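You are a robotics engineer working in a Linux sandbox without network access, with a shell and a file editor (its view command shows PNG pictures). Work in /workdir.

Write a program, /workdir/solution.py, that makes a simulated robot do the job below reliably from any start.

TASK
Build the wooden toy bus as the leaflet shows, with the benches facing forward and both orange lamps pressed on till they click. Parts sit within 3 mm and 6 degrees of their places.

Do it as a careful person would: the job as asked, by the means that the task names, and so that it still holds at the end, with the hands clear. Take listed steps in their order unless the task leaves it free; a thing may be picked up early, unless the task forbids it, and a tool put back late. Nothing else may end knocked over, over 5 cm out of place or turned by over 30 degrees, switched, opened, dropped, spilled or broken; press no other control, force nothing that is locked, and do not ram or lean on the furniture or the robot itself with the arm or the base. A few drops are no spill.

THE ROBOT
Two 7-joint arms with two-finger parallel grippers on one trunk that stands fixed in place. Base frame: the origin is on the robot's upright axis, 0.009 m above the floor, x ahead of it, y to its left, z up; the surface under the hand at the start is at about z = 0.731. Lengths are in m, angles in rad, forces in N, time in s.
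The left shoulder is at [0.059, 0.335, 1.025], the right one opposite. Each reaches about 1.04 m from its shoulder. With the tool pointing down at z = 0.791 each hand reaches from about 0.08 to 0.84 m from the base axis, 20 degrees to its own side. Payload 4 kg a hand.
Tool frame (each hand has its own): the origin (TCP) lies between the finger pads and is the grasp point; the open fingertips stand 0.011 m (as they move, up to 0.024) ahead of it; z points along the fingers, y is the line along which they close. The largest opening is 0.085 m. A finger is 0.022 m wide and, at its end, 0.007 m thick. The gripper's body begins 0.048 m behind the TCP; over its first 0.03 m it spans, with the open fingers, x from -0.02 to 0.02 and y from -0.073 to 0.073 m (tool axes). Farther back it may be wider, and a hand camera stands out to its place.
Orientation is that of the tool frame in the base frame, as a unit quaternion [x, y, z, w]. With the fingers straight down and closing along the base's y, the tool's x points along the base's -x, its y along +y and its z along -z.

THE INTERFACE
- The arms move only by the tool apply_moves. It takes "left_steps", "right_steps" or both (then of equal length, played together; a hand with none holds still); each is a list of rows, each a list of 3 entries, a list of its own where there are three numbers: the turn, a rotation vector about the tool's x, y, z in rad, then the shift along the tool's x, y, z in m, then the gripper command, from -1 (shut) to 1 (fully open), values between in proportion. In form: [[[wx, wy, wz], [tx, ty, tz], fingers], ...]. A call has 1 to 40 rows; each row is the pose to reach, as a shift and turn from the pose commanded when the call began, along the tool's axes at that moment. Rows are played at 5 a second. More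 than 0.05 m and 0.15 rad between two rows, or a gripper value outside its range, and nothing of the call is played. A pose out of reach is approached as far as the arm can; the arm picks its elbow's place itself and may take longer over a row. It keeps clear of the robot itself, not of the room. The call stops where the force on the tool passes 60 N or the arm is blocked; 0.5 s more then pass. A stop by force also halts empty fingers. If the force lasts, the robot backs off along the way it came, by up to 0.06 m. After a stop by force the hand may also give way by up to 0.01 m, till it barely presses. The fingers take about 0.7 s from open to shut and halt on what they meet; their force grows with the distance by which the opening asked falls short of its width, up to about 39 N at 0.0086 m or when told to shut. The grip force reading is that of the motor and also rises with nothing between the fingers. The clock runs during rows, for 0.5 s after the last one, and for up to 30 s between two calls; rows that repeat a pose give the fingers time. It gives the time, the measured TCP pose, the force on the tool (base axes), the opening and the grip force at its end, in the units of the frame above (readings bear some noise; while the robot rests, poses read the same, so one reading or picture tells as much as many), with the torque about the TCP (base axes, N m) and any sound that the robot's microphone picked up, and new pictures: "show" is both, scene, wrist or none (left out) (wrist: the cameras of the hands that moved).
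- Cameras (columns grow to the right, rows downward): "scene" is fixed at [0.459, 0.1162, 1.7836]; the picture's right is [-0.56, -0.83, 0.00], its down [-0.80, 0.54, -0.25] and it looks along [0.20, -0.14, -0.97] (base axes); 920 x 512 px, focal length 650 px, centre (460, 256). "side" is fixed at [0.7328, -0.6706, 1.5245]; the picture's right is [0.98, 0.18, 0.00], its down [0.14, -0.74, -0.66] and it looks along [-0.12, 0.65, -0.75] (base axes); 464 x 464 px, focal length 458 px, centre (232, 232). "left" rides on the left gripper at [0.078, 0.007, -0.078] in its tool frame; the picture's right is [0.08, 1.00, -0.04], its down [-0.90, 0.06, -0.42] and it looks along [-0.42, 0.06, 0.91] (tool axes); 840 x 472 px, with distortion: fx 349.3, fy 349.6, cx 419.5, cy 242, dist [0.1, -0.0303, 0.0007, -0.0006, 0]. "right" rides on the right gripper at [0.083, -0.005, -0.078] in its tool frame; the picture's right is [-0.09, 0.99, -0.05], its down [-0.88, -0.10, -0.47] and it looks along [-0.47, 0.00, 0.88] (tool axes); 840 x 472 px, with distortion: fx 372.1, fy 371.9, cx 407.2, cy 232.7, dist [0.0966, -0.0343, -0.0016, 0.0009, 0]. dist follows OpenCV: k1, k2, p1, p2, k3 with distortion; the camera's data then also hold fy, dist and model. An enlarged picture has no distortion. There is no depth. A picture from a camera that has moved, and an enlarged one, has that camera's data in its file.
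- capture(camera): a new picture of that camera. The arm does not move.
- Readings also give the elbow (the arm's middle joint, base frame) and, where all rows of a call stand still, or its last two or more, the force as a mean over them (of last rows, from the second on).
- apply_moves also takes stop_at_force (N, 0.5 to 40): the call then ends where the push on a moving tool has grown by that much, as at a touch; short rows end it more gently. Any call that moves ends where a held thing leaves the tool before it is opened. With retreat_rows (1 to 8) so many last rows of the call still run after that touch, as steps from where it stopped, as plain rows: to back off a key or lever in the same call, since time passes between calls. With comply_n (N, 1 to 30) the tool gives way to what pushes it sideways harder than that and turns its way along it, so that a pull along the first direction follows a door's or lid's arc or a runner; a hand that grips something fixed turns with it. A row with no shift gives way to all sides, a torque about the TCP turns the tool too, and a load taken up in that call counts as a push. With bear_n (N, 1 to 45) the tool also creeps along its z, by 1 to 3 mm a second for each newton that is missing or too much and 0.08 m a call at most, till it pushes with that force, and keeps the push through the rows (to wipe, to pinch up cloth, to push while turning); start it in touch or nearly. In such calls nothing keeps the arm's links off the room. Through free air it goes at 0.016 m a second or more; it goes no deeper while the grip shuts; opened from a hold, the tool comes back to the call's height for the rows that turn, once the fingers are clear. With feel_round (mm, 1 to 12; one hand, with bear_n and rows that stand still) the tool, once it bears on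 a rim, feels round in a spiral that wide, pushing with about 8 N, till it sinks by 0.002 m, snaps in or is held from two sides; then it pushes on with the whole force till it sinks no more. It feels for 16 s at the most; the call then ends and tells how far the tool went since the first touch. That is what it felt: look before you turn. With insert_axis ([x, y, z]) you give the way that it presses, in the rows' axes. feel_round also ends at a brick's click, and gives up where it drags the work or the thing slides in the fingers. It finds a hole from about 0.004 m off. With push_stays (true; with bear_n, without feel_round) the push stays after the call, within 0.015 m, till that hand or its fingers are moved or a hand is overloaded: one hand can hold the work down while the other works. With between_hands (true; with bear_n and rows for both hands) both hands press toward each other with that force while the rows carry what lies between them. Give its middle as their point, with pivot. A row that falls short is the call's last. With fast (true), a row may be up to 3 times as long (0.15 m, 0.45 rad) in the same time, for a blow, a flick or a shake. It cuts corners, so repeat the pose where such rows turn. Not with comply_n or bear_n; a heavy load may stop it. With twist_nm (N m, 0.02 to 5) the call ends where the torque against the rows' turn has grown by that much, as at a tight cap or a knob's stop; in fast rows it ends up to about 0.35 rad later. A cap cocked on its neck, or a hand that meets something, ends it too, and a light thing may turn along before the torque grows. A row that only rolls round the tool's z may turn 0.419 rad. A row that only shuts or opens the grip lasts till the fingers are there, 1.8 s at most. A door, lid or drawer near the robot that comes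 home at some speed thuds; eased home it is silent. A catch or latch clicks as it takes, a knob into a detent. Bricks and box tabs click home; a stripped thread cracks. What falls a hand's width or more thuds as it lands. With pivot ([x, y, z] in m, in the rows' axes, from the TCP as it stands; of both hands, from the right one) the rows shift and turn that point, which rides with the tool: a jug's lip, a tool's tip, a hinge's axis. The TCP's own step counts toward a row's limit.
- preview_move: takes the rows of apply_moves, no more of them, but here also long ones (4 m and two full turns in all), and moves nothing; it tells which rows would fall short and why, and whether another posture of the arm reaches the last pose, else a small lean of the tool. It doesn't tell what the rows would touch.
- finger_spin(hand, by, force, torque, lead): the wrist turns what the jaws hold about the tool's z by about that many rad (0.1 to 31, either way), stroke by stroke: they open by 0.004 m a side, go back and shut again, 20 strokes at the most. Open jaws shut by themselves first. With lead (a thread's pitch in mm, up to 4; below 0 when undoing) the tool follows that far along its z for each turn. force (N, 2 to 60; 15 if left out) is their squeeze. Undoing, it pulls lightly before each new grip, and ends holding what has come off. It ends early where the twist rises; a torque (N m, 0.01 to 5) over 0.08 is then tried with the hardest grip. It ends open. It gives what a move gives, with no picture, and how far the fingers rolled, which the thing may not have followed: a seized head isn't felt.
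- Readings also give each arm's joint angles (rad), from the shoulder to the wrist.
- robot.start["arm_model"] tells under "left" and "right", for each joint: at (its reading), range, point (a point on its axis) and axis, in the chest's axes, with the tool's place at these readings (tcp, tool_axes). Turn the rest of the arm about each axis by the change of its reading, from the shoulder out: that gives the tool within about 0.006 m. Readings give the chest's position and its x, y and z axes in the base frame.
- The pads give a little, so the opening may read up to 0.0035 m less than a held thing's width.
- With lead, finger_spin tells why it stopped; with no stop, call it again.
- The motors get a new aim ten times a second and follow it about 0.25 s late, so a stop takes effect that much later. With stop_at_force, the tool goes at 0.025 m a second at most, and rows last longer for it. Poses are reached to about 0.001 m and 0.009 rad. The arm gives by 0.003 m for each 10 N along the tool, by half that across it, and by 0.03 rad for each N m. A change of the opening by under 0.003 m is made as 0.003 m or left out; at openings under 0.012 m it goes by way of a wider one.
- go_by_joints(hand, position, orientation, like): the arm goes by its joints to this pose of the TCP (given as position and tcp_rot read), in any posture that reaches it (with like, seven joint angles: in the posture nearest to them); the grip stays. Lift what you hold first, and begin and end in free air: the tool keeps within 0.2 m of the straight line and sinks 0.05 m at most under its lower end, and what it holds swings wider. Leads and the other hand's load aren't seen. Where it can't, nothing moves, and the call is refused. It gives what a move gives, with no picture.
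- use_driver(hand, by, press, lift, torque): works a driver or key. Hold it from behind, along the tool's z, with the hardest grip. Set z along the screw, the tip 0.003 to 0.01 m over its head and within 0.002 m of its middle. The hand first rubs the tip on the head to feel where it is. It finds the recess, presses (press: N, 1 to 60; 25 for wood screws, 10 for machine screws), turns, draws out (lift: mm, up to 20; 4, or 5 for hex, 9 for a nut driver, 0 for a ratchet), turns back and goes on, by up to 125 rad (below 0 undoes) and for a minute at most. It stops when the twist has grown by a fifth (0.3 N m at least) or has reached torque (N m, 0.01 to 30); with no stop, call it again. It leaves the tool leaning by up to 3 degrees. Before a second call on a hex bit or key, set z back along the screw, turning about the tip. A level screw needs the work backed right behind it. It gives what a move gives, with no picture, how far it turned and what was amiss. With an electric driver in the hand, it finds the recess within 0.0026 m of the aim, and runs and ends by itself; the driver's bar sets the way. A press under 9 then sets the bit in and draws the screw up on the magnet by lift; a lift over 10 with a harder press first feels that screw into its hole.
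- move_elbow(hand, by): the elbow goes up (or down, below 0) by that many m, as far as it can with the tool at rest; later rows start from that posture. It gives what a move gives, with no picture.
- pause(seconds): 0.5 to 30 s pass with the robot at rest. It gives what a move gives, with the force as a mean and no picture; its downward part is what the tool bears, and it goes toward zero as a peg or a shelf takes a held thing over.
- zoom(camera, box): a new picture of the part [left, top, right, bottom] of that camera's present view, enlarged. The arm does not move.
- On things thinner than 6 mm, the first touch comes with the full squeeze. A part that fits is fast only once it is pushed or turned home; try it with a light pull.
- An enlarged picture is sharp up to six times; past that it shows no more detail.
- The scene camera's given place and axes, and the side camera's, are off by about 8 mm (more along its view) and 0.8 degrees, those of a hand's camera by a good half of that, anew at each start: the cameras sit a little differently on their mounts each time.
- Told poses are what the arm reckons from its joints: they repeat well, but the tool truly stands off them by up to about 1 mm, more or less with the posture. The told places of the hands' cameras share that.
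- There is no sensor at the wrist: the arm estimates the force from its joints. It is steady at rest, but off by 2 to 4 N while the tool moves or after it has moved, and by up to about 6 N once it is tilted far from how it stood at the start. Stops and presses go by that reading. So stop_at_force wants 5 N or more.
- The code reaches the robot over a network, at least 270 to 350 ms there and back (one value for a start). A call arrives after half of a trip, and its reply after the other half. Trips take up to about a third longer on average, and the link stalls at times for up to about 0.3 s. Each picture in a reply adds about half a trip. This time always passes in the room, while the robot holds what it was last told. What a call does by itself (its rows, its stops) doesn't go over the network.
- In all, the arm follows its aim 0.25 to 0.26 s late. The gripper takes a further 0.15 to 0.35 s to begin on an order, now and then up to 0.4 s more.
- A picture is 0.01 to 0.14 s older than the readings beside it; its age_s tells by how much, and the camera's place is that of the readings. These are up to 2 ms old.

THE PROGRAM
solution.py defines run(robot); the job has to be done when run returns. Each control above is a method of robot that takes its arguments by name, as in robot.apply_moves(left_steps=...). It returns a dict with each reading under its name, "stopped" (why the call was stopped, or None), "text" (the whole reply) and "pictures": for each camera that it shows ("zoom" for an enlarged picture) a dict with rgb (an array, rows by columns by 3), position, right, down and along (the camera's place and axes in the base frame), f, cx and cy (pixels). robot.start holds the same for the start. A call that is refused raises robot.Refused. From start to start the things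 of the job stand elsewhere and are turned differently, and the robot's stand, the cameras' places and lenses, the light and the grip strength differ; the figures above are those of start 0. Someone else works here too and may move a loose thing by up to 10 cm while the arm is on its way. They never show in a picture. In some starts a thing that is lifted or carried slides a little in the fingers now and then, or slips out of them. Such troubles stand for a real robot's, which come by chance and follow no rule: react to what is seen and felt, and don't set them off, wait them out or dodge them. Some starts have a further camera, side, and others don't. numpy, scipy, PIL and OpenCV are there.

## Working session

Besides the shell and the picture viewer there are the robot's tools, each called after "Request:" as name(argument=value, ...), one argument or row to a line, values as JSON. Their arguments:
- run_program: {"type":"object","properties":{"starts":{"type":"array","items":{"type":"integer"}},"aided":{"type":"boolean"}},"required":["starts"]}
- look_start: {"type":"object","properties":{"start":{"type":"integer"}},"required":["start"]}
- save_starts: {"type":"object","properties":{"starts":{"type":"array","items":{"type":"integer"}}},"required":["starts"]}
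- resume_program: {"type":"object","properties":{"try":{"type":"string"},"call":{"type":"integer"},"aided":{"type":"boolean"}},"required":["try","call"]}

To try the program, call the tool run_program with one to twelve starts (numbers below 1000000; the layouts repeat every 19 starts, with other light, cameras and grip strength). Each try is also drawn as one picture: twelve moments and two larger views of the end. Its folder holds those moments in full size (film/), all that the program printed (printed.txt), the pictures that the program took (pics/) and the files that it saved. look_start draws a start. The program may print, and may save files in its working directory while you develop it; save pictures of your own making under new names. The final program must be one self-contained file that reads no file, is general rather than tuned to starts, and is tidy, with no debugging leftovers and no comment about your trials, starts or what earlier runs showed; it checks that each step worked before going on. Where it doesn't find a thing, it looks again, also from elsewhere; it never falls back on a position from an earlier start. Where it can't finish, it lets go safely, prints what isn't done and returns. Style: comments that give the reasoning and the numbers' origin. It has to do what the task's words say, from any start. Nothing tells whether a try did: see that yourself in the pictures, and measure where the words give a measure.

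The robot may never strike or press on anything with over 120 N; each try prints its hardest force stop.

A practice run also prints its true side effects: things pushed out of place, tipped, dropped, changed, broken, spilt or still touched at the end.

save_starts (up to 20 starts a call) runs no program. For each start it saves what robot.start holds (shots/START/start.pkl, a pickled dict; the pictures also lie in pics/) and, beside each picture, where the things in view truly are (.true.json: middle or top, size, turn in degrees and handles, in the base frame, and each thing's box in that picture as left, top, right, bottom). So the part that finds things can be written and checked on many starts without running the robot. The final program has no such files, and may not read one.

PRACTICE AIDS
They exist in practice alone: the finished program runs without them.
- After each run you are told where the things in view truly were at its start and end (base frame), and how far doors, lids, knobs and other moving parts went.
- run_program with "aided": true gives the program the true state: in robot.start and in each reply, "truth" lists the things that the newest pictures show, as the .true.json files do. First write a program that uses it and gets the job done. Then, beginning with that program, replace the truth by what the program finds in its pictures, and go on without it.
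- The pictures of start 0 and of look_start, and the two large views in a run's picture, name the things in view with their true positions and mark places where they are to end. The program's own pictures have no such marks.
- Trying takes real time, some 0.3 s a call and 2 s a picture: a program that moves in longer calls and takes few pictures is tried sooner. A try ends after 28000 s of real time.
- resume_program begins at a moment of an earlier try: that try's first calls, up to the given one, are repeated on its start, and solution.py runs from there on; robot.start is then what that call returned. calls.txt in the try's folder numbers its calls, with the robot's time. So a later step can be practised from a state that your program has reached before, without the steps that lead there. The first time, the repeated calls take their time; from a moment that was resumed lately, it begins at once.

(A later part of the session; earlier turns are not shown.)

```bash
cd /workdir && cat src/80_job.py
```

```text
# ---------------------------------------------------------------------------
# The job
# ---------------------------------------------------------------------------

LEANS = (0.3, 0.1, 0.5, -0.2, 0.7)  # Of the tool, for looking down; the camera leans 0.45 against it.
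# Distance, yaw and leans for calibrating: only views that differ in all three tell the errors apart.
STANDS = ((0.38, 1.5, (0.3, 0.1, 0.5)), (0.27, 3.1, (0.1, 0.3)), (0.34, 4.6, (0.65, 0.45, 0.2)))
PECKS = ((0, 0), (2, 0), (-2, 0), (0, 0), (0, 2), (0, -2), (4, 0), (-4, 0))  # In mm.
ATTEMPTS = 16  # For each part; one that has to be gripped anew takes two.


class Builder:
    def __init__(self, robot):
        self.arms = [Arm(robot, side) for side in ("left", "right")]
        self.cameras = {arm: Camera(robot, arm.side, arm) for arm in self.arms}
        self.scene = Camera(robot, "scene")
        self.place = Workplace()
        self.pilot = Pilot(self.arms, self.place)

    # -- Looking around --

    def first_look(self):
        """Find table, chassis and leaflet roughly, so that the hands can move about."""
        place = self.place
        for camera in (self.scene, *self.cameras.values()):
            camera.mount = np.eye(4)
            camera.balance(place.table_colour([camera.view_of(camera.first)]), TABLE_GREEN)
        self.pilot.park()
        view = self.scene.shoot()
        place.find_table(view)
        views = itertools.chain([view], self.sweep())
        chassis = next(filter(None, map(place.find_chassis, views)), None)
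        if chassis is None:
            raise Setback("the chassis is not to be seen")
        place.things["chassis"] = chassis
        place.find_leaflet(view)
        paper = view.sample(view.rgb, view.skin(place.things["leaflet"], [])[0])
        if len(paper):
            self.scene.balance(np.percentile(paper, 70, axis=0), np.ones(3))

    def measure_chassis(self):
        """Measure the table's height, the kit's size and the cameras' errors on the chassis."""
        place, chassis = self.place, self.place.things["chassis"]
        scene = self.scene.shoot()
        shots = [(self.scene, scene)]
        for arm in self.arms[::-1]:
            camera = self.cameras[arm]
            views = [camera.shoot() for stand in STANDS
                     if self.pilot.look_from(camera, chassis.middle, *stand)]
            if views:
                camera.balance(place.table_colour(views), place.table_colour([scene]))
            shots += [(camera, view) for view in views]
        self.pilot.park()
        shots.insert(0, (self.scene, self.scene.shoot()))  # Tells whether the chassis stood still.
        sightings = []
        for camera, view in shots:
            score, (found,) = locate([chassis], view, [], FLOATING, 0.05)
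            if score > FAINT:
                sightings.append((camera, view, found))
        # A view that takes the rear for the front is outvoted.
        forward = sum(found.pose[:3, 0] for _, _, found in sightings)
        sightings = [sighting for sighting in sightings if sighting[2].pose[:3, 0] @ forward > 0]
        if len({camera for camera, _, _ in sightings}) < 3:
            raise Setback("not all cameras find the chassis")
        chassis = place.things["chassis"] = calibrate(sightings)
        place.scale, place.table = chassis.scale, chassis.pose[2, 3] - chassis.scale * DECK_HEIGHT
        place.find_table(scene)
        place.find_leaflet(scene)

    def get_bearings(self):
        for _ in range(3):
            try:
                self.first_look()
                self.measure_chassis()
                self.take_stock()
                return
            except Setback as setback:
                print(f"Looking again: {setback}.")
        raise Impasse("the workplace could not be made out")

    def nearest_camera(self, point):
        return self.cameras[min(self.arms, key=lambda arm: length(point - arm.shoulder))]

    def sweep(self, centre=(0.6, 0, 0)):
        """Views of the whole table from the hands' cameras, those around the centre first."""
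        level = self.place.table
        grid = lattice((0.52, 0.76), np.linspace(-0.54, 0.54, 5), [level])
        for point in (np.array([*centre[:2], level]), *grid[np.argsort(length(grid - centre))]):
            camera = self.nearest_camera(point)
            if self.pilot.look_from(camera, point, 0.38, 3.1, LEANS):
                yield camera.shoot()

    def survey(self):
        """Find all things anew in the scene camera; gives its picture."""
        place = self.place
        self.pilot.park()
        views = self.scene.overview()
        place.follow("chassis", views[:1])
        place.find_rack(views)
        for name in place.loose():
            place.find_part(name, views)
        return views[0]

    def take_stock(self):
        """Find the whole kit; what the scene camera misses, with the hands' cameras."""
        place = self.place
        self.survey()
        missing = [name for name in place.loose() if name not in place.things]
        for view in self.sweep() if missing else ():
            if "rack" not in place.things:
                place.find_rack([view])
            missing = [name for name in missing
                       if name in place.loose() and place.find_part(name, [view]) < SURE]
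            if not missing:
                break

    def look_closely(self, name, spot):
        """Views of a spot the size of the part, from 0.3 m: above it, and 20 degrees to either side."""
        camera = self.nearest_camera(spot)
        aside = np.cross(Z, unit((spot - camera.arm.shoulder) * (1, 1, 0)))
        rim = spot + (PARTS[name].shape.radius + 0.04) * np.array([X, -X, Y, -Y])
        views = [camera.shoot(rim) for offset in (-0.11, 0, 0.11)
                 if self.pilot.look_from(camera, spot + offset * aside, 0.3, 3.1, LEANS)]
        views = views or [self.scene.shoot(rim)]
        self.place.refit(views)
        return views

    def track_down(self, name):
        """Find a lost part: look closely at each spot where it may be, the likeliest first."""
        place, visited = self.place, []
        for view in itertools.chain([self.survey()], self.sweep(place.last_seen)):
            place.find_part(name, [view])
            spots = [place.things.pop(name).middle] if name in place.things else []
            spots += itertools.islice(place.suspects(name, view), 1 if visited else 3)
            spots.insert(2, place.landing(name, place.last_seen + Z, place.last_seen))
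            for spot in spots:
                for _ in range(2):  # A faint likeness earns a second look, aimed at it.
                    if all(length(spot - other) > 0.02 for other in visited):
                        visited.append(spot)
                        score, found = place.examine(name, spot, self.look_closely(name, spot))
                        if name in place.things:
                            return
                        spot = found.middle if score > FAINT else spot
        raise Impasse(f"the {name} is nowhere to be seen")

    # -- Taking and setting down --

    def slide(self, name):
        """Draw a part into the open under the shut fingertips, which hold better than the table."""
        place, body = self.place, self.place.things[name]
        points, _ = body.skin_from(body.middle + Z)
        points = points[np.argsort(length((points - body.middle)[:, :2]))]
        route = plan_touch(place, self.arms, name, points[:len(points) // 2:len(points) // 24 + 1])
        arm, low = route.arm, route.path[-1]
        shift = plan_slide(place, name, arm, low)
        self.pilot.descend(route, NEAR)
        place.lose(name)
        place.last_seen = body.middle + shift
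        arm.play(straight(arm.aim, low, 2 * MM), stop_at_force=6)
        arm.wipe([arm.aim] * 4 + straight(arm.aim, shifted(arm.aim, shift), 4 * MM), 6)
        arm.way_back = way_up(arm, arm.pose, 0.05, route.path[0][2, 3])
        arm.rise()

    def plan_pick(self, name, former=None):
        plan = plan_move(self.place, self.arms, name, former)
        if not plan:
            self.slide(name)
            raise Setback(f"the fingers had no room at the {name}")
        return plan

    def approach(self, name):
        """Bring a hand over the part; gives a plan made from what its camera sees there."""
        place = self.place
        plan = self.plan_pick(name)
        for _ in range(4):
            arm, camera = plan.arm, self.cameras[plan.arm]
            self.pilot.descend(plan.pick, FAR)
            view = camera.shoot()
            place.watch(name, view)
            corners = place.things[name].corners()
            close = camera.shoot(np.vstack([corners + 0.015 * way for way in (X, -X, Y, -Y)]))
            if place.confirm(name, close):
                view = close
            elif place.find_part(name, [view]) < SURE:
                raise Setback(f"the {name} is not where it was")
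            plan = self.plan_pick(name, plan)
            change = twist_between(arm.aim, plan.pick.path[FAR])
            unchanged = plan.arm is arm and length(change[:3]) < 0.03 and length(change[3:]) < 0.3
            if view is close and unchanged:
                break
        return plan, view

    def pick(self, name):
        """Take the part; gives the plan by which it was taken."""
        place = self.place
        plan, far = self.approach(name)
        arm, route, body, others = plan.arm, plan.pick, place.things[name], place.without(name)
        self.pilot.descend(route, NEAR)
        near = self.cameras[arm].shoot(body.corners())
        found, = fit([body], [far, near], others, place.freedom(name), 3 * MM)
        # Where its neighbours hide the part, it will do that they are in their places.
        witnesses = [found] if near.extent([found], others) > 40 else others
        if edge_agreement(witnesses, [near], others) < FAINT and near.extent(witnesses, others) > 40:
            place.lose(name)
            raise Setback(f"the {name} is not where it was")
        place.things[name] = found
        low = found.pose @ inverse(body.pose) @ route.path[-1]
        floor = hand(low, plan.grip.width).corners()[:, 2].min() - place.table
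        route = corrected(route, shifted(low, max(0, MM - floor) * Z))
        hover, low = route.path[HOVER:]
        arm.way_back = route.path[::-1]
        if not arm.play(straight(arm.aim, hover, 0.005) + straight(hover, low, 0.005), stop_at_force=10):
            raise Setback(f"the fingers met something at the {name}")
        arm.set_opening(0)
        place.lose(name)
        # A part that is scooped up holds the fingers apart until it hangs free.
        scooped = np.allclose(hover, low)
        if not -4 * MM < arm.width - plan.grip.width < (0.025 if scooped else 4 * MM):
            arm.set_opening(route.opening)
            raise Setback(f"the fingers did not close on the {name} as they should")
        place.held, arm.load = name, [found.at(inverse(plan.grip.pose))]
        arm.rise()
        return plan

    def measure_grip(self, arm):
        """See how the part truly sits in the fingers; gives the picture, blinded by the part."""
        view = self.cameras[arm].shoot()
        found = fit_in_hand(view.blinds.pop(), arm.pose, view, self.place.without())
        arm.load = moved([found], inverse(arm.pose))
        view.blinds.append(found)
        return view

    def let_go(self, arm, opening):
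        self.place.held, arm.load = None, []
        arm.set_opening(max(opening, 0.0125))  # To a smaller one, the fingers go by way of a wider.

    def set_down(self, name, plan):
        """Lay the part on the table, to be gripped anew."""
        arm, route, place = plan.arm, plan.put, self.place
        self.pilot.descend(route, FAR)
        place.watch(name, self.measure_grip(arm))
        if Obstacles(place).gaps(route.body).min() < 5 * MM:
            raise Setback(f"the place for the {name} is no longer free")
        route = corrected(route, route.body.pose @ inverse(arm.load[0].pose))
        self.pilot.descend(route, HOVER)
        arm.play(straight(arm.aim, route.path[-1], 2 * MM), stop_at_force=8)
        self.let_go(arm, route.opening)
        place.things[name] = route.body
        arm.rise()

    # -- Mounting --

    def look_past(self, arm, view, bodies):
        """A picture of the bodies from 0.14 m aside of the view, where most of them will show."""
        start, obstacles, others = arm.aim, Obstacles(self.place), self.place.without()

        def hidden(offset):
            aside = View(view.rgb, shifted(view.pose, offset), view.focal, view.centre,
                         moved(view.blinds, frame(origin=offset)))
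            return -aside.extent(bodies, others)

        for offset in sorted((rotation(i * np.pi / 6 * Z) @ (0.14 * X) for i in range(12)), key=hidden):
            rows = straight(start, shifted(start, offset))
            if (apply(rows[-1], arm.wrist)[0] > NEAREST and arm.rehearse(arm.joints, rows)
                    and all(obstacles.passable(pose, arm.width, arm.load) for pose in rows)):
                arm.go(rows)
                view = self.cameras[arm].shoot()
                arm.go(straight(arm.aim, start))
                break
        return view

    def measure_bus(self, name, arm, views, view):
        """Add the view to the views, and place the bus by what the part is to sit on."""
        place = self.place
        members = ["roof" if SEATS[name][2] == ROOF_TOP else "chassis"]
        if name == "roof":
            members += ["back panel", "windscreen"]
        bodies = place.bodies(members)
        if view.extent(bodies, place.without()) < 200:  # From above, the roof hides all below it.
            if views:
                return
            view = self.look_past(arm, view, bodies)
        views.append(view)
        if place.follow("chassis", views, members) < LIKELY:
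            self.survey()
            raise Setback("the bus is not where it was")

    @staticmethod
    def feel_in(arm, low, depth):
        """Lower the hand to low; where the part lands on a rim, lift it and try a little aside.

        The chamfers catch a part from 1.5 mm off, and the camera errs most along its line of
        sight. Feeling round under load would drag the bus along, as its wheels roll freely.
        """
        ahead = unit(low[:3, :3] @ SIGHT * (1, 1, 0))
        above = shifted(low, (depth + 4 * MM) * Z)
        arm.play(straight(arm.aim, above, 4 * MM), stop_at_force=12)
        for along, across in PECKS:
            offset = MM * (along * ahead + across * np.cross(Z, ahead))
            # Slow where a touch is to be expected. The ladder is left to sink the last 4 mm
            # by itself, since a push on it would lever the roof up.
            stages = [shifted(low, offset + height * Z) for height in
                      (depth + 4 * MM, depth - 5 * MM, 0.12 * depth, 0.04 * depth)]
            arm.play(stages[:1] * 2, stop_at_force=12)
            arm.play([pose for start, end, step in zip(stages, stages[1:], (MM, 3 * MM, MM))
                      for pose in straight(start, end, step)], stop_at_force=8)
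            gap, before = arm.pose[2, 3] - low[2, 3], depth - 1.5 * MM
            while 0.2 * depth < gap < before - 2 * MM:  # It has entered, but binds.
                arm.bear_down(8)
                gap, before = arm.pose[2, 3] - low[2, 3], gap
            if gap < 0.6 * depth:
                return True
            arm.go(straight(arm.aim, shifted(arm.aim, (depth + 4 * MM - gap) * Z), 8 * MM))
        return False

    def insert(self, name, plan):
        """Line the part up in pictures that show it together with the bus, and lower it by feel."""
        place, part, arm, route = self.place, PARTS[name], plan.arm, plan.put
        views = []
        for stage in (FAR, HOVER):
            self.pilot.descend(route, stage)
            self.measure_bus(name, arm, views, self.measure_grip(arm))
            seat = part.nearest_alike(place.seat(name).pose, route.body.pose)
            route = corrected(route, seat @ inverse(arm.load[0].pose))
        arm.way_back, arm.clicked = route.path[::-1], False
        if not self.feel_in(arm, route.path[-1], part.depth * place.scale):
            raise Setback(f"the {name} did not go in")
        self.let_go(arm, route.opening)
        place.things[name] = place.seat(name)
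        arm.go(straight(arm.aim, route.path[HOVER], 0.008))
        return route

    def press(self, name):
        """If the part is a lamp, press it with the shut fingertips, harder and harder till it clicks."""
        if PARTS[name] is not LAMP:
            return
        top = self.place.seat(name).world(LAMP.shape.corners[:, 2].max() * Z)
        route = plan_touch(self.place, self.arms, name, [top])
        self.pilot.descend(route, HOVER)
        arm = route.arm
        arm.clicked = False
        for force in (8, 18, 27, 36, 45, 45):  # Push fits take up to 45 N.
            arm.bear_down(force)
            if arm.clicked:
                break
        arm.rise()
        if not arm.clicked:
            raise Setback(f"the {name} did not click")

    def inspect(self, name, arm, route):
        """Make sure that the part sits in its place, from closer by if there is doubt."""
        views, pictures = [], []
        for stage in (FAR, NEAR):
            arm.go(straight(arm.aim, route.path[stage], 0.03))
            pictures.append(self.cameras[arm].shoot())
            self.measure_bus(name, arm, views, pictures[-1])
            if self.place.seated(name, list({*views, *pictures})):
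                return
        raise Setback(f"the {name} does not sit in its place")

    def sits(self, name):
        """Whether the part is in its seat, by a close look from three sides."""
        return self.place.seated(name, self.look_closely(name, self.place.seat(name).middle))

    def review(self):
        """Look over the whole bus; a part that has been knocked out of its seat counts as undone."""
        place, mounted = self.place, self.place.riders["chassis"]
        self.pilot.park()
        place.follow("chassis", [self.scene.shoot()])
        view = self.scene.shoot(np.vstack([body.corners() for body in place.bodies(mounted)]))
        place.refit([view])
        for name in [name for name in mounted if PARTS[name] is not LAMP]:  # The lamps hold fast.
            body, others = place.things[name], place.without(name)
            found = fit([body], [view], others, SNUG, 2 * MM)
            doubtful = view.share(body, others) > 0.3 and edge_agreement(found, [view], others) < LIKELY
            if doubtful and not self.sits(name):
                print(f"The {name} has left its seat.")
                mounted.remove(name)

    def check_hands(self):
        """Note it if a part has slipped out."""
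        for arm in self.arms:
            if arm.load:
                self.place.last_seen = arm.pose[:3, 3]
                arm.set_opening(0)
                if arm.width < EMPTY:
                    self.place.held, arm.load = None, []

    def lay_down(self):
        """Lower what a hand holds onto a free spot of the table, by touch, and let go."""
        for arm in self.arms:
            for body in arm.load:
                obstacles = Obstacles(self.place)
                spots = free_spots(self.place, body, obstacles, arm.shoulder + 0.5 * X)
                poses = (downward(yaw, (*spot, obstacles.top + 0.15))
                         for spot in spots for yaw in range(6))
                pose = next(filter(arm.postures, poses), None)
                if pose is None:
                    raise Setback("there is no room to lay a part down")
                self.pilot.send(arm, pose, arm.postures(pose)[0])
                arm.way_back, self.place.last_seen = [pose], pose[:3, 3]
                low = shifted(pose, (obstacles.table + 0.027 - pose[2, 3]) * Z)
                arm.play(straight(pose, low, 3 * MM), stop_at_force=8)
                self.let_go(arm, arm.width + 0.02)

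    def mount(self, name):
        """Bring one part to its seat, whatever goes amiss on the way."""
        place, in_doubt, misses = self.place, False, 0
        for _ in range(ATTEMPTS):
            try:
                if in_doubt:
                    self.check_hands()
                # After three misses in one grip, the part is laid down and gripped anew.
                plan = place.held and misses < 3 and plan_move(place, self.arms, name)
                if not plan:
                    self.lay_down()
                    if name not in place.things:
                        # What is lost over its seat may have dropped right into it.
                        offset = place.last_seen - place.seat(name).middle
                        if length(offset[:2]) < 0.04 and self.sits(name):
                            self.press(name)
                            return
                        self.track_down(name)
                    elif in_doubt:
                        self.survey()
                    misses = 0
                    plan = self.pick(name)
                in_doubt = False
                if not plan.put:
                    self.lay_down()
                    continue
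                if not plan.final:
                    self.set_down(name, plan)
                    continue
                route = self.insert(name, plan)
                if not plan.arm.clicked:
                    self.inspect(name, plan.arm, route)
                    self.press(name)
                return
            except Setback as setback:
                print(f"Looking again: {setback}.")
                in_doubt, misses = True, misses + 1
        raise Impasse(f"the {name} could not be mounted")

    def undone(self, names):
        return [name for name in names if name not in self.place.riders["chassis"]]

    def build(self, names):
        """Mount the parts in their order, and again those that do not stay."""
        for _ in range(3):
            for name in self.undone(names):
                self.mount(name)
                self.place.riders["chassis"].append(name)
            self.review()
            if not self.undone(names):
                return
        raise Impasse("parts keep leaving their seats")

    def finish(self):
        """Lay down what a hand still holds, and take the hands away."""
        self.check_hands()
        self.lay_down()
        self.pilot.park()


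def run(robot):
    builder, order = Builder(robot), list(SEATS)
    try:
        builder.get_bearings()
        builder.build(order[:order.index("roof")])  # These are looked over before the roof hides them.
        builder.build(order)
    except Exception as trouble:  # Whatever ends the work, the hands still have to let go safely.
        print(f"Stopped, as {trouble}. Not mounted: {', '.join(builder.undone(order)) or 'nothing'}.")
    try:
        builder.finish()
    except (Setback, robot.Refused) as trouble:
        print(f"The hands are not clear: {trouble}.")
```

```bash
cd /workdir && cat src/60_planning.py; cat dev/debug.py dev/hooks.py; ls dev
```

```text
# ---------------------------------------------------------------------------
# Planning: which hand takes a part in which grip, and on which way.
# ---------------------------------------------------------------------------

Grip = collections.namedtuple("Grip", "cost pose width")  # pose: the tool in the part's frame.
# A route runs from the carrying height down to the grip; joints is the posture at its top.
Route = collections.namedtuple("Route", "cost arm body path joints opening")
Plan = collections.namedtuple("Plan", "cost arm grip pick put final")
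FAR, NEAR, HOVER = -6, -3, -2  # Places on a route's path from which the camera looks.
STEEPEST = 1.1  # Leaning further than this, the hand's body comes too near the table.
EYE = np.array([0.08, 0, -0.078])  # About where a hand's camera rides in the tool frame.
SIGHT = unit(0.022 * Z - EYE)  # From there to the fingertips.
LONGEST = 0.727  # From shoulder to wrist, with the elbow all but straight.
LIFT = 0.02  # Frees a part from the rack.
SPARE = 0.016  # So much wider than a part the fingers open, which leaves room for errors.


@functools.cache
def grips(part, scale):
    """Each hold from all sides in steps of 15 degrees, with the camera on either side."""
    cloud, found = scale * part.shape.cloud, []
    for hold, step, roll in itertools.product(part.holds, (*range(24), 0.5, -0.5), (1, -1)):
        point, axis, width, bite, cost = hold
        width = width * MM * scale
        ahead = rotation(axis * step * np.pi / 12) @ (np.cross(axis, Y) if axis[2] else -Z)
        axes = np.column_stack([np.cross(roll * axis, ahead), roll * axis, ahead])
        # What lies low on the table can only be had with the pads' ends or corners.
        for aside, depth, extra in ((0, bite, 0), (0, bite / 2, 0.5), (5, 4.5, 0.7), (-5, 4.5, 0.7),
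                                    (7.5, 2, 1.5), (-7.5, 2, 1.5)):
            if width < WIDEST - 2.5 * MM:
                pose = frame(axes, np.array(point) * MM * scale
                             - axes @ (aside * MM, 0, fingertip(width) - depth * MM))
                if hand(pose, width + 3 * MM).clearance(cloud) > 0.5 * MM:
                    found.append(Grip(cost + extra, pose, width))
    return found


class Obstacles:
    """The surfaces of all things but those left out, as points sorted by height."""

    def __init__(self, place, *left_out):
        self.bodies = bodies = place.without(*left_out)
        points = np.vstack([np.zeros(3), *(body.cloud() for body in bodies)])
        self.points = points[np.argsort(points[:, 2])]
        self.columns = self.points.T.copy()
        self.table = place.table
        self.top = max((body.corners()[:, 2].max() for body in bodies if body.shape is not LEAFLET),
                       default=place.table)

    def gaps(self, body):
        """How near each block of the body comes to any thing, up to 10 mm."""
        gaps = []
        for block in body.shape.blocks:
            corners = body.world(block.corners)
            low, high = corners.min(axis=0) - 0.01, corners.max(axis=0) + 0.01
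            layer = slice(*np.searchsorted(self.columns[2], (low[2], high[2])))
            x, y, _ = self.columns[:, layer]
            near = self.points[layer][(x > low[0]) & (x < high[0]) & (y > low[1]) & (y < high[1])]
            gaps.append(block.distance(body.local(near)).min(initial=0.01) if len(near) else 0.01)
        return np.array(gaps)

    def room(self, pose, opening):
        """What the hand has to spare, beyond 1 mm at the fingers and 4 mm elsewhere."""
        body = hand(pose, opening)
        margins = np.array([MM if block.middle[2] > -0.02 else 4 * MM for block in body.shape.blocks])
        lowest = np.array([(block.corners @ pose[2, :3]).min() for block in body.shape.blocks])
        if pose[2, 3] + (lowest - margins).min() < self.table:
            return -1.0
        return (self.gaps(body) - margins).min()

    def hidden(self, body, pose):
        """The share of the body that the things hide from the camera of a hand at the pose."""
        points, eye = body.world(body.shape.skin[::len(body.shape.skin) // 30]), apply(pose, EYE)
        return np.any([other.hides(points, eye) for other in self.bodies], axis=0).mean()

    def passable(self, pose, opening, load):
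        """Whether the hand stays clear, and what it carries (bodies in the tool frame)."""
        return self.room(pose, opening) > 0 and all(
            self.gaps(body).min() > 2 * MM for body in moved(load, pose))


def way_up(arm, low, lift, height):
    """Straight up by lift, then back along the tool, which keeps the place in the camera's view."""
    path = [low, shifted(low, lift * Z)]
    stretch = max(0.7, arm.stretch(path[1]))
    while len(path) < -FAR or path[-1][2, 3] < height:
        pose = shifted(path[-1], 0.03 * (-low[:3, 2] if len(path) < -FAR else Z))
        inward = unit((arm.shoulder - apply(pose, arm.wrist)) * (1, 1, 0))
        pose = shifted(pose, 1.2 * max(0.0, arm.stretch(pose) - stretch) * inward)
        path.append(shifted(pose, np.clip(NEAREST - apply(pose, arm.wrist)[0], 0, 0.03) * X))
    return path


def cheapest(bounds, evaluate, near_enough=0.1):
    """The cheapest result over an array's indices; none can cost less than its bound."""
    best = None
    for index in zip(*np.unravel_index(np.argsort(bounds, axis=None), bounds.shape)):
        if bounds[index] >= (best.cost - near_enough if best else np.inf):
            break
        result = evaluate(*index)
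        if result and (not best or result.cost < best.cost):
            best = result
    return best


class Station:
    """A place at which a part is taken or left, and the routes to it by arm and grip.

    The part goes straight up or down by lift, and the fingers open wider than it by spare.
    If a swung pose is given, they come at it askew, and turn it into that pose as they close.
    """

    def __init__(self, part, arms, choices, obstacles, body, lift, spare, swung=None):
        self.arms, self.grips, self.obstacles, self.body = arms, choices, obstacles, body
        self.lift, self.spare, self.askew, self.routes = lift, spare, swung is not None, {}
        poses = np.array(part.alike(swung if self.askew else body.pose))
        self.bodies = [body.at(pose) for pose in poses]
        tools = poses @ np.array([grip.pose for grip in choices])[:, None]
        lowest = np.array([(hand(np.eye(4), grip.width).shape.corners @ row[:, 2, :3].T).min(axis=0)
                           for grip, row in zip(choices, tools)]) + tools[..., 2, 3]
        lean, slant = np.arccos(-tools[..., 2, 2].clip(-1, 1)), np.abs(tools[..., 2, 1])
        possible = (lean < STEEPEST) & (lowest > obstacles.table + MM) & (
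            slant < np.minimum(0.6, slant.min(axis=1, keepdims=True) + 0.1))
        # An upright tool, level fingers, a steep view, a bent arm and little turning are surest.
        flat = np.maximum(0, np.arccos(-tools[..., 2, :3] @ SIGHT) - 0.7)
        self.costs = np.zeros((len(arms), *lean.shape))
        for costs, arm in zip(self.costs, arms):
            wrists = tools[..., :3, :3] @ arm.wrist + tools[..., :3, 3]
            stretch = length(wrists + lift * Z - arm.shoulder)
            turning = length((tools - arm.pose)[..., :3, 0])
            costs[:] = np.where(
                possible & (stretch < LONGEST) & (wrists[..., 0] > NEAREST),
                0.8 * lean + 2 * slant + 2.5 * flat ** 2 + 4 * np.maximum(0, stretch - 0.66)
                + 0.08 * turning, np.inf)
        self.bounds = self.costs.min(axis=2)

    def headroom(self):
        """How much further than lift the part can go straight up before it hooks under something."""
        body, gaps = self.body, self.obstacles.gaps
        squeeze = min(0, gaps(body).min()) - 1.5 * MM  # What it leans on may seem to cut into it.
        return next((extra for extra in np.arange(0.003, 0.08, 0.006)
                     if gaps(body.centred(body.middle + (self.lift + extra) * Z)).min() < squeeze), np.inf)

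    def route(self, a, g):
        """The best route for the arm and the grip with these numbers, or None."""
        if (a, g) not in self.routes:
            best = cheapest(self.costs[a, g], lambda i: self.trace(
                self.arms[a], self.grips[g], self.bodies[i], self.costs[a, g, i]),
                0.1 if len(self.bodies) <= 2 else 0.4)
            self.routes[a, g], self.bounds[a, g] = best, best.cost if best else np.inf
        return self.routes[a, g]

    def any_route(self):
        return cheapest(self.bounds, self.route, np.inf)

    def trace(self, arm, grip, body, cost):
        """The route on which hand and part stay clear and the joints in range, or None."""
        obstacles, low = self.obstacles, body.pose @ grip.pose
        load = [body.at(inverse(grip.pose))] if grip.width else []
        if obstacles.room(low, grip.width) < 0:
            return None
        for spare in (self.spare, self.spare / 2, 0.005):
            opening = min(WIDEST, grip.width + max(spare, 0.005))
            room = obstacles.room(low, opening)
            if room > 3 * MM:
                break
        if self.askew:
            room = min(room, hand(low, opening).clearance(self.body.cloud()) - 2 * MM)
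        cost += 60 * max(0, 5 * MM - room) + 25 * (grip.width + self.spare - opening)
        lowest = min(thing.corners()[:, 2].min() for thing in (body, hand(low, opening)))
        height = obstacles.top + 0.03 + low[2, 3] - lowest
        postures = arm.postures(low) if room > 0 else []
        for extra in (0, 0.03, 0.08):
            if not postures or extra and (not self.lift or extra > self.headroom):
                break
            path = way_up(arm, low, self.lift + extra, height)
            rows = straight(low, path[1]) + path[2:]
            passed = next(filter(None, (arm.rehearse(joints, rows) for joints in postures[:3])), None)
            if passed and all(obstacles.passable(pose, opening, load) for pose in path[1:]):
                cost += 4 * extra + max(0, 0.45 - min(map(arm.slack, passed)))
                cost += 3 * sum(np.abs(path[-1] - pose).max() < 0.15 for pose in arm.barred)
                path.reverse()
                cost += sum(max(0, obstacles.hidden(body, path[stage]) - 0.6) for stage in (FAR, NEAR))
                return Route(cost, arm, body, path, passed[-1], opening)
        return None


def connect(start, end, final):
    """The best plan from one station to the other, or None."""
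    prices = np.add.outer([0.15 * arm.parked for arm in start.arms], [grip.cost for grip in start.grips])

    def evaluate(a, g):
        put = end.route(a, g)
        pick = put and start.route(a, g)
        return pick and Plan(prices[a, g] + pick.cost + put.cost, start.arms[a], start.grips[g],
                             pick, put, final)

    return cheapest(prices + start.bounds + end.bounds, evaluate)


def free_spots(place, part, obstacles, goal):
    """Places on the table with room for the part and the hand, those nearest the goal first."""
    grid = lattice(np.arange(0.3, 0.9, 0.02), np.arange(-0.7, 0.7, 0.02))
    room = cKDTree(obstacles.points[::3, :2]).query(grid)[0] - part.shape.radius
    spots = []
    for i in np.argsort(length(grid - goal[:2]) - 3 * np.minimum(room, 0.05)):
        if (room[i] > 0.012 and place.inland(grid[i]) > 0.05 + part.shape.radius / 2
                and all(length(grid[i] - spot) > 0.06 for spot in spots)):
            spots.append(grid[i])
            yield grid[i]


def first_move(stations):
    """The first move of the cheapest chain from the first station to the last, or None."""
    last = len(stations) - 1
    prices = np.array([grip.cost + 2 for grip in stations[0].grips])  # Each move has its risk.
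    while True:
        bounds = np.array([(station.bounds + prices / 2).ravel() for station in stations])
        totals, onward = dijkstra(np.array([(row + bounds).min(axis=1) for row in bounds]),
                                  indices=last, return_predecessors=True)
        if np.isinf(totals[0]):
            return None
        # A move that proves impossible leaves no finite bound, so the next chain avoids it.
        plans, here = [], 0
        while here != last and all(plans):
            plans.append(connect(stations[here], stations[onward[here]], onward[here] == last))
            here = onward[here]
        if all(plans):
            return plans[0]


def plan_move(place, arms, name, former=None):
    """A plan that takes the part to its seat; failing that, to where it can be gripped anew.

    A former plan's place for that is tried first. As a last resort the plan only picks the
    part up; where not even that can be done, there is none. A held part stays in its grip.
    """
    part, seat, obstacles = PARTS[name], place.seat(name), Obstacles(place, name)
    held = [Grip(3.0, inverse(body.pose), arm.width) for arm in arms for body in arm.load]
    choices = held + grips(part, place.scale)
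    station = functools.partial(Station, part, arms, choices, obstacles)
    target = station(seat, part.depth + 0.008, 0.008)

    def sources():
        if held:
            source, a = station(seat, 0, 0), int(not arms[0].load)
            source.bounds[:] = np.inf
            source.bounds[a, 0], source.routes[a, 0] = 0, Route(0, arms[a], seat, [], None, 0)
            yield source
            return
        body = place.things[name]
        yield station(body, max(LIFT, target.lift - length(body.middle - seat.middle)), SPARE)
        if place.freedom(name) is STANDING:
            for angle in (0.35, -0.35, 0.7, -0.7):
                yield station(body, LIFT, 0.05, spun(body.middle, angle) @ body.pose)
        if name == "roof":
            # Overturned, it stands 16 mm high on its rails. At 55 degrees to the board, one finger
            # gets under its edge and the other over it; as they lift, it swings into line with them.
            for side, off in itertools.product((1, -1), (0.01, 0.011)):
                tilt = about(MM * (50 * side * Y + 8 * Z), np.array([0, 0, 0, -0.96 * side, 0, 0]))
                yield station(body, 0, 0.027, body.pose @ tilt @ frame(origin=-off * Z))

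    def spots(source):
        """Places on the table between the arms that bring and fetch the part."""
        if former and former.put and not former.final and obstacles.gaps(former.put.body).min() > 0.008:
            yield former.put.body.middle[:2]
        goal = (source.any_route().arm.shoulder + target.any_route().arm.shoulder) / 2 + 0.42 * X
        yield from itertools.islice(free_spots(place, part, obstacles, goal), 10)

    def stopovers(spot):
        """The part at that spot, on each of its sides and in eight headings."""
        lying = [part.lying(rest, place.table, place.scale) for rest in part.rests]
        return [station(body.at(turn(angle * Z, (*spot, 0)) @ body.pose), LIFT, SPARE)
                for body in lying for angle in np.arange(8) * np.pi / 4]

    if not target.any_route():
        raise Setback(f"no grip can seat the {name}")
    resort = None
    for source in filter(Station.any_route, sources()):
        relays = (first_move([source, *stopovers(spot), target]) for spot in spots(source))
        plan = connect(source, target, True) or next(filter(None, relays), None)
        if plan or held:
            return plan
        resort = resort or connect(source, source, False)._replace(put=None)
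    return resort


def plan_touch(place, arms, name, points):
    """A route that puts the shut fingertips on one of the part's points, the earlier the better."""
    body = place.things[name]
    tips = [Grip(0.05 * i, inverse(body.pose) @ turn(lean, point) @ downward(yaw, fingertip(0) * Z), 0)
            for i, point in enumerate(points) for lean in 0.35 * np.array([0 * Y, -Y, -2 * Y, X, -X])
            for yaw in np.arange(12) * np.pi / 6]
    station = Station(PARTS[name], arms, tips, Obstacles(place, name), body, 0.012, 0)
    prices = np.array([tip.cost for tip in tips])

    def evaluate(a, g):
        route = station.route(a, g)
        return route and route._replace(cost=route.cost + prices[g], opening=0)

    route = cheapest(station.bounds + prices, evaluate)
    if not route:
        raise Setback(f"no hand reaches the {name}")
    return route


def plan_slide(place, name, arm, tool):
    """A shift of the part, and of the tool that presses on it, to where it can be gripped."""
    part, body, obstacles = PARTS[name], place.things[name], Obstacles(place, name)
    tree, squeeze = cKDTree(obstacles.points[:, :2]), min(0, obstacles.gaps(body).min()) - MM

    def free(shift):
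        there = shifted(tool, shift)
        return (arm.stretch(there) < max(0.69, arm.stretch(tool)) and apply(there, arm.wrist)[0] > NEAREST
                and obstacles.gaps(body.centred(body.middle + shift)).min() > squeeze
                and obstacles.room(there, 0) > 0 and place.inland(body.middle + shift) > 0.02)

    def merit(shift):
        room = tree.query((body.cloud() + shift)[:, :2])[0].min()
        return min(room, place.inland(body.middle + shift) - 0.02, 0.04) - 0.1 * length(shift)

    def grippable(shift):
        there = body.centred(body.middle + shift)
        return Station(part, [arm], grips(part, place.scale), obstacles, there, LIFT, SPARE).any_route()

    lines = [np.outer(np.arange(0.004, 0.13, 0.004), rotation(i * np.pi / 12 * Z) @ X) for i in range(24)]
    shifts = sorted((shift for line in lines for shift in list(itertools.takewhile(free, line))[:2:-5]),
                    key=merit, reverse=True)
    if not shifts:
        raise Setback(f"the {name} is hemmed in")
    return next(filter(grippable, shifts[:40]), shifts[0])




# ======== dev wrapper ========
import pickle,time,sys,os
np.set_printoptions(precision=1,suppress=True,linewidth=200)
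D=type('D',(),{})();D.n=0;D.t=0;D.k=0;D.truth={};D.b=None
D.w=time.time()
def log(*a): print(f'[{D.n} {D.t:.0f}]',*a,flush=True)
class Spy:
    def __init__(s,r): s.r=r;s.start=r.start;s.Refused=r.Refused
    def __getattr__(s,n):
        def f(**k):
            try: r=getattr(s.r,n)(**k)
            except s.Refused as e: log('REFUSED',n,e);raise
            D.n+=1;D.t=r.get('t',D.t)
            for t in r.get('truth',[]): D.truth[t['name']]=t
            if n not in('zoom','capture'):
                x=[l for l in r['text'].split('\n') if l.strip() and not l.startswith(('t:','left_','right_','chest')) and 'allow a turn' not in l]
                if r['stopped'] or x: log('  >',n,{a:b for a,b in k.items() if a in('bear_n','feel_round','stop_at_force')},' / '.join(x)[:330])
            return r
        return f
def wrap(owner,name,after):
    g=globals();f=g[name] if owner is None else getattr(owner,name)
    def w(*a,**k):
        t=time.time();r=f(*a,**k);D.dt=time.time()-t;after(r,*a,**k);return r
    if owner is None: g[name]=w
    else: setattr(owner,name,w)
def snap(tag,v,bodies,others=()):
    im=np.uint8(np.clip(v.rgb*255,0,255));raw=cv2.imencode('.jpg',im[...,::-1],[1,97,cv2.IMWRITE_JPEG_SAMPLING_FACTOR,cv2.IMWRITE_JPEG_SAMPLING_FACTOR_444])[1];D.k+=1
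    P=D.b.place;nm=lambda b:next((n for n,p in PARTS.items() if p.shape is b.shape),None) or {id(CHASSIS):'chassis',id(RACK):'rack',id(LEAFLET):'leaflet'}.get(id(b.shape),round(b.shape.blocks[0].corners[:,1].min()*2,4))
    ser=lambda B:[(nm(b),b.pose,b.scale) for b in B]
    with open('snaps.pkl','ab') as f: pickle.dump(dict(k=D.k,n=D.n,tag=tag,jpg=raw,pose=v.pose,f=v.focal,c=v.centre,bodies=ser(bodies),others=ser(others),blinds=ser(v.blinds),table=P.table),f)
    return f'#{D.k}'
def ln(p): return round(np.degrees(np.arccos(np.clip(-p[2,2],-1,1))))
def tw(a,b): return twist_between(a,b)*1e3
wrap(None,'plan_move',lambda P,pl,arms,n,*a,**k:log('plan',n,'NONE',f'{D.dt:.0f}s') if not P else log('plan',n,P.arm.side,f'{P.cost:.1f} w{P.grip.width*1e3:.0f} o{P.pick.opening*1e3:.0f} lean {ln(P.pick.path[-1]) if P.pick.path else "-"}/{ln(P.put.path[-1]) if P.put else "ANY"}','' if P.final else 'RELAY',f'{D.dt:.0f}s'))
wrap(None,'calibrate',lambda b,S:log('calib',len(S),round(b.scale,4),b.pose[:3,3]*1e3,round(b.pose[2,3]-b.scale*DECK_HEIGHT,4),[round(float(agreement([b],[s[1]],[])),2) for s in S]))
_rs=robust_step
def robust_step(r,o,w,state,reach):
    if len(state)>20: D.state=state
    return _rs(r,o,w,state,reach)
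wrap(Builder,'measure_chassis',lambda r,b:log('sigmas',np.abs(D.state[7:]).reshape(-1,6).max(1)))
def th(w,n): return [w.things[n]] if n in w.things else []
wrap(Workplace,'find_part',lambda r,w,n,V:(r<SURE or (D.dt>.5 and D.n>30)) and log('find',n,f'{r:.2f} {D.dt:.0f}s',w.things[n].middle*1e3 if n in w.things else '',snap('find '+n,V[0],th(w,n),w.without(n))))
wrap(Builder,'survey',lambda r,b:log('survey done',f'{D.dt:.0f}s'))
wrap(Builder,'mount',lambda r,b,n:log('MOUNTED',n,f'wall {time.time()-D.w:.0f} cpu {time.process_time():.0f}'))
def sc(w,n,V): return f'{edge_agreement(th(w,n),V,w.without(n)):.2f}/{agreement(th(w,n),V,w.without(n)):.2f}' if th(w,n) else 'LOST'
wrap(Workplace,'confirm',lambda r,w,n,v:log(' confirm',sc(w,n,[v]),snap('confirm '+n,v,th(w,n),w.without(n))))
wrap(Workplace,'seated',lambda r,w,n,V:log(' seated',r,tw(w.seat(n).pose,D.fit[0].pose),sc(w,n,V),snap('seated '+n,V[-1],D.fit,w.without(n))))
def afit(r,B,V,O,*a):
    D.fit=r
    if sys._getframe(2).f_code.co_name=='pick': log(' near',tw(B[0].pose,r[0].pose),f'{edge_agreement(r,V[-1:],O):.2f}',snap('near',V[-1],r,O))
wrap(None,'fit',afit)
wrap(Builder,'pick',lambda P,b,n:log(' picked width',round(P.arm.width*1e3,1),round(P.grip.width*1e3,1)))
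wrap(None,'fit_in_hand',lambda r,b,t,v,O:log(' grip',tw(inverse(t)@b.pose,inverse(t)@r.pose),f'{edge_agreement([r],[v],O):.2f}',snap('grip',v,[r],O)))
_follow=Workplace.follow
def follow(w,n,V,members=None,**k):
    m=members or w.group(n);old=w.things[m[0]].pose;r=_follow(w,n,V,members,**k)
    log(' follow',m[0],tw(old,w.things[m[0]].pose),f'{r:.2f}',snap('follow '+n,V[-1],[w.things[x] for x in m],w.without(*m)));return r
Workplace.follow=follow
wrap(Arm,'play',lambda r,arm,path,*a,**k:('stop_at_force' in k or 'bear_n' in k) and log('  guarded' if 'stop_at_force' in k else f'  bear {k["bear_n"]}',r,tw(path[-1],arm.pose),arm.reply[arm.side+'_ft_force']))
_init=Builder.__init__
def init(s,r): _init(s,r);D.b=s
Builder.__init__=init
ATTEMPTS=9
def aex(r,w,n,spot,V):
    s0,fb=r;r=n in w.things;t=D.truth.get(TN.get(n));log('EXAMINE',n,r,'askew' if n in w.askew else 'flat',spot*1e3,f'{s0:.2f}',w.things[n].middle*1e3 if r else '',-w.things[n].pose[2,:3] if r else '',f'{D.dt:.0f}s','true',np.array(t['centre'])*1e3 if t else '',*[snap('examine '+n,v,th(w,n) or [Body(PARTS[n].shape,np.eye(4),w.scale).centred(spot)],w.without(n)) for v in V])
    if t and t['centre'][2]<.7: raise Impasse('dev: on the floor')
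    D.ex=0 if r else getattr(D,'ex',0)+1
    if D.ex>7: D.ex=0;raise Impasse('dev: too many examinations')
wrap(Workplace,'examine',aex)
wrap(None,'plan_slide',lambda r,w,n,a,t:log('SLIDE',n,t[:3,3]*1e3,ln(t),r*1e3,f'{D.dt:.0f}s'))
TN={'chassis':'toy bus chassis','bonnet':'blue toy bonnet','back panel':'green back panel','windscreen':'white windscreen frame','ladder':'orange toy ladder','grille':'silver toy grille','sign':'red roof sign','roof':'yellow toy roof','drum':'red toy drum','trunk':'brown toy trunk','bale':'toy coffee bale','churn':'silver toy churn',**{c+' bench':c+' toy bench' for c in('red','green','blue','yellow')}}
def arefit(r,w,V):
    if sys._getframe(2).f_code.co_name=='review':
        R=w.riders['chassis'];log('REVIEW',*[f'{n.replace(" ","_")}:{V[0].share(w.things[n],w.without(n)):.2f}:{edge_agreement(fit([w.things[n]],V,w.without(n),SNUG,2*MM),V,w.without(n)):.2f}' for n in R],snap('review',V[0],w.bodies(R),w.without(*R)))
wrap(Workplace,'refit',arefit)
_run=run
def run(robot):
    so=sys.stdout;sys.stdout=open('log.txt','w')
    try: _run(Spy(robot))
    finally:
        sys.stdout.close();sys.stdout=so;L=open('log.txt').read().split('\n')
        print('\n'.join([l[:110] for l in L if l and l[0]!='['][:12]+[l for l in L if 'MOUNTED' in l][-1:]))
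base0.py
cal100.pkl
cal101.pkl
cal102.pkl
cal103.pkl
cal104.pkl
cal9.pkl
cal95.pkl
cal96.pkl
cal97.pkl
cal98.pkl
cal99.pkl
cp.py
cs.py
debug.py
drop.py
ed.py
ex.py
gr.py
gr2.py
gr3.py
hooks.py
kin.py
lg.py
lib.py
meas.py
ms.py
names.py
p1.py
p2.py
p3.py
p4.py
p5.py
p6.py
pd.py
pf.py
pl.py
pr.py
probe.py
refine.py
se.py
seg.sh
sn.py
src_013
src_015
src_018
src_019
src_020
st.py
su.py
t1.py
t2.py
t3.py
t4.py
t5.py
t6.py
tv.py
v1.py
v2.py
v3.py
v4.py
v5.py
v6.py
```

```bash
cd /workdir && ls runs | tail -30; sed -n 440,520p runs/020_start410/calls.txt | cut -c1-150; tail -40 runs/020_start410/log.txt | cut -c1-200
```

```text
017_start321
017_start322
018_start19
018_start21
018_start23
018_start27
018_start31
018_start34
018_start36
018_start37
019_start20
019_start22
019_start25
019_start28
019_start33
019_start35
019_start36
019_start50
020_start20
020_start400
020_start401
020_start402
020_start403
020_start404
020_start405
020_start406
020_start410
020_start411
020_start416
020_start417
440 919.1 s zoom
441 920.8 s apply_moves
442 922.0 s apply_moves
443 925.5 s apply_moves
444 927.3 s apply_moves
445 928.7 s apply_moves
446 930.5 s apply_moves
447 930.9 s zoom
448 933.8 s apply_moves
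449 934.1 s zoom
450 935.9 s apply_moves
451 936.3 s zoom
452 938.0 s apply_moves
453 938.3 s zoom
454 944.6 s go_by_joints
455 945.0 s zoom
456 946.1 s zoom
457 952.1 s go_by_joints
458 952.4 s zoom
459 954.0 s apply_moves
460 954.4 s zoom
461 956.0 s apply_moves
462 956.3 s zoom
463 963.1 s apply_moves
464 965.8 s apply_moves
465 966.1 s zoom
466 966.6 s zoom
467 969.4 s apply_moves
468 969.8 s zoom
469 973.1 s apply_moves
470 976.0 s apply_moves
471 978.5 s apply_moves
472 979.9 s apply_moves
473 981.3 s apply_moves
474 983.6 s apply_moves
475 984.0 s zoom
476 985.8 s apply_moves
477 986.3 s zoom
478 988.0 s apply_moves
479 988.4 s zoom
480 995.3 s go_by_joints
481 995.6 s zoom
482 996.1 s zoom
483 996.6 s zoom
484 997.1 s zoom
485 997.6 s zoom
486 1006.7 s go_by_joints
487 1007.0 s zoom
488 1009.4 s apply_moves
489 1009.7 s zoom
490 1011.5 s apply_moves
491 1012.1 s zoom
492 1044.5 s apply_moves
493 1047.3 s apply_moves
494 1052.7 s apply_moves
495 1058.9 s apply_moves
496 1062.2 s apply_moves
497 1067.7 s go_by_joints
498 1068.1 s zoom
499 1068.6 s zoom
500 1069.1 s zoom
501 1069.6 s zoom
502 1070.1 s zoom
503 1079.3 s go_by_joints
504 1079.6 s zoom
505 1082.0 s apply_moves
506 1082.4 s zoom
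507 1084.2 s apply_moves
508 1084.5 s zoom
509 1116.1 s apply_moves
510 1119.0 s apply_moves
511 1124.1 s apply_moves
512 1126.9 s apply_moves
513 1130.9 s apply_moves
514 1136.6 s go_by_joints
515 1136.9 s zoom
516 1137.4 s zoom
517 1138.0 s zoom
518 1138.5 s zoom
519 1139.0 s zoom
520 1146.6 s go_by_joints
[553 1270] find roof 0.53 2s [769.4   4.  747.7] #158
[553 1270] survey done 11s
[559 1286] EXAMINE roof True askew [769.4   4.  748.1] 0.97 [768.9   3.5 747. ] [-0. -0.  1.] 49s true  #159 #160 #161
[559 1286] plan roof NONE 0s
[559 1286] SLIDE roof [768.7   5.3 781.2] 20 [-14.1 -14.1   0. ] 1s
[562 1326]   guarded True [-0.2 -0.2  3.4 -0.  -4.   0. ] [-3.2, -0.2, 4.2]
[563 1329]   bear 6 True [  3.3   1.7   3.5  -0.3 -11.7   2. ] [3.0, 3.1, 3.9]
Looking again: the fingers had no room at the roof.
[570 1338]  follow chassis [-0.2 -0.2 -0.4 -1.2  0.2  3. ] 0.72 #162
[570 1338]  follow rack [-0.  -0.1 -0.2 -1.4  0.5 -0. ] 0.70 #163
[570 1338] find roof 0.54 2s [756.6  -9.  747.7] #164
[570 1338] survey done 11s
[576 1352] EXAMINE roof True askew [756.6  -9.  748. ] 0.80 [756.2  -9.2 747.4] [-0. -0.  1.] 49s true  #165 #166 #167
[576 1352] plan roof NONE 0s
[576 1352] SLIDE roof [740.5 -22.7 781.5] 20 [10.  17.3  0. ] 1s
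[579 1392]   > apply_moves {'stop_at_force': 6} stopped in row 21 (right hand): the force on the tool changed by as much as was asked; the commanded pose now lies on the row's line, as far along as th
[579 1392]   guarded False [-0.3 -0.3  3.3  2.3 -1.7 -1.6] [-2.8, -3.8, 4.4]
[580 1395]   bear 6 True [-0.1 -1.5  0.  -2.   0.  -0.3] [-3.6, -6.1, 7.1]
Looking again: the fingers had no room at the roof.
[587 1404]  follow chassis [-0.2 -0.2 -0.4 -1.5  0.3  0.5] 0.71 #168
[587 1404]  follow rack [-2.   4.3 -0.2 -1.3  0.6  1.6] 0.65 #169
[587 1404] find roof 0.54 1s [767.3   6.2 747.7] #170
[587 1404] survey done 11s
[593 1418] EXAMINE roof True askew [767.3   6.3 748. ] 0.95 [766.7   6.1 747.4] [-0.  0.  1.] 49s true  #171 #172 #173
[593 1418] plan roof NONE 0s
[593 1418] SLIDE roof [750.2   4.6 781.5] 20 [ -8.3 -30.9   0. ] 1s
[596 1458]   guarded True [ 0.6 -0.5  3.  -0.   0.3  0. ] [-2.7, -0.1, 3.7]
[597 1461]   bear 6 True [ 2.7  3.   3.1  1.3 -6.   4.3] [-0.4, 4.5, 7.9]
Looking again: the fingers had no room at the roof.
[604 1470]  follow chassis [-0.2 -0.6 -0.5 -1.6  0.4  2.3] 0.71 #174
[604 1470]  follow rack [-0.  -0.  -0.1 -1.   0.3 -0. ] 0.70 #175
[604 1470] find roof 0.55 2s [759.8 -22.8 747.7] #176
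[604 1470] survey done 12s
[610 1486] EXAMINE roof True askew [759.8 -22.9 748.1] 0.83 [759.3 -22.9 747.2] [-0. -0.  1.] 51s true  #177 #178 #179
[610 1486] plan roof NONE 0s
[610 1486] SLIDE roof [743.3 -36.2 781.3] 20 [ 0. 16.  0.] 1s
[613 1526]   guarded True [ 0.3  0.4  3.5  3.6 -1.7  2.7] [-1.0, -3.1, 5.1]
[614 1529]   bear 6 True [ 1.9 -0.7  3.1 -0.5 -5.9  1.9] [-1.1, -6.3, 5.3]
Looking again: the fingers had no room at the roof.
Stopped, as the roof could not be mounted. Not mounted: roof, drum, trunk, bale, churn, ladder, sign.
```

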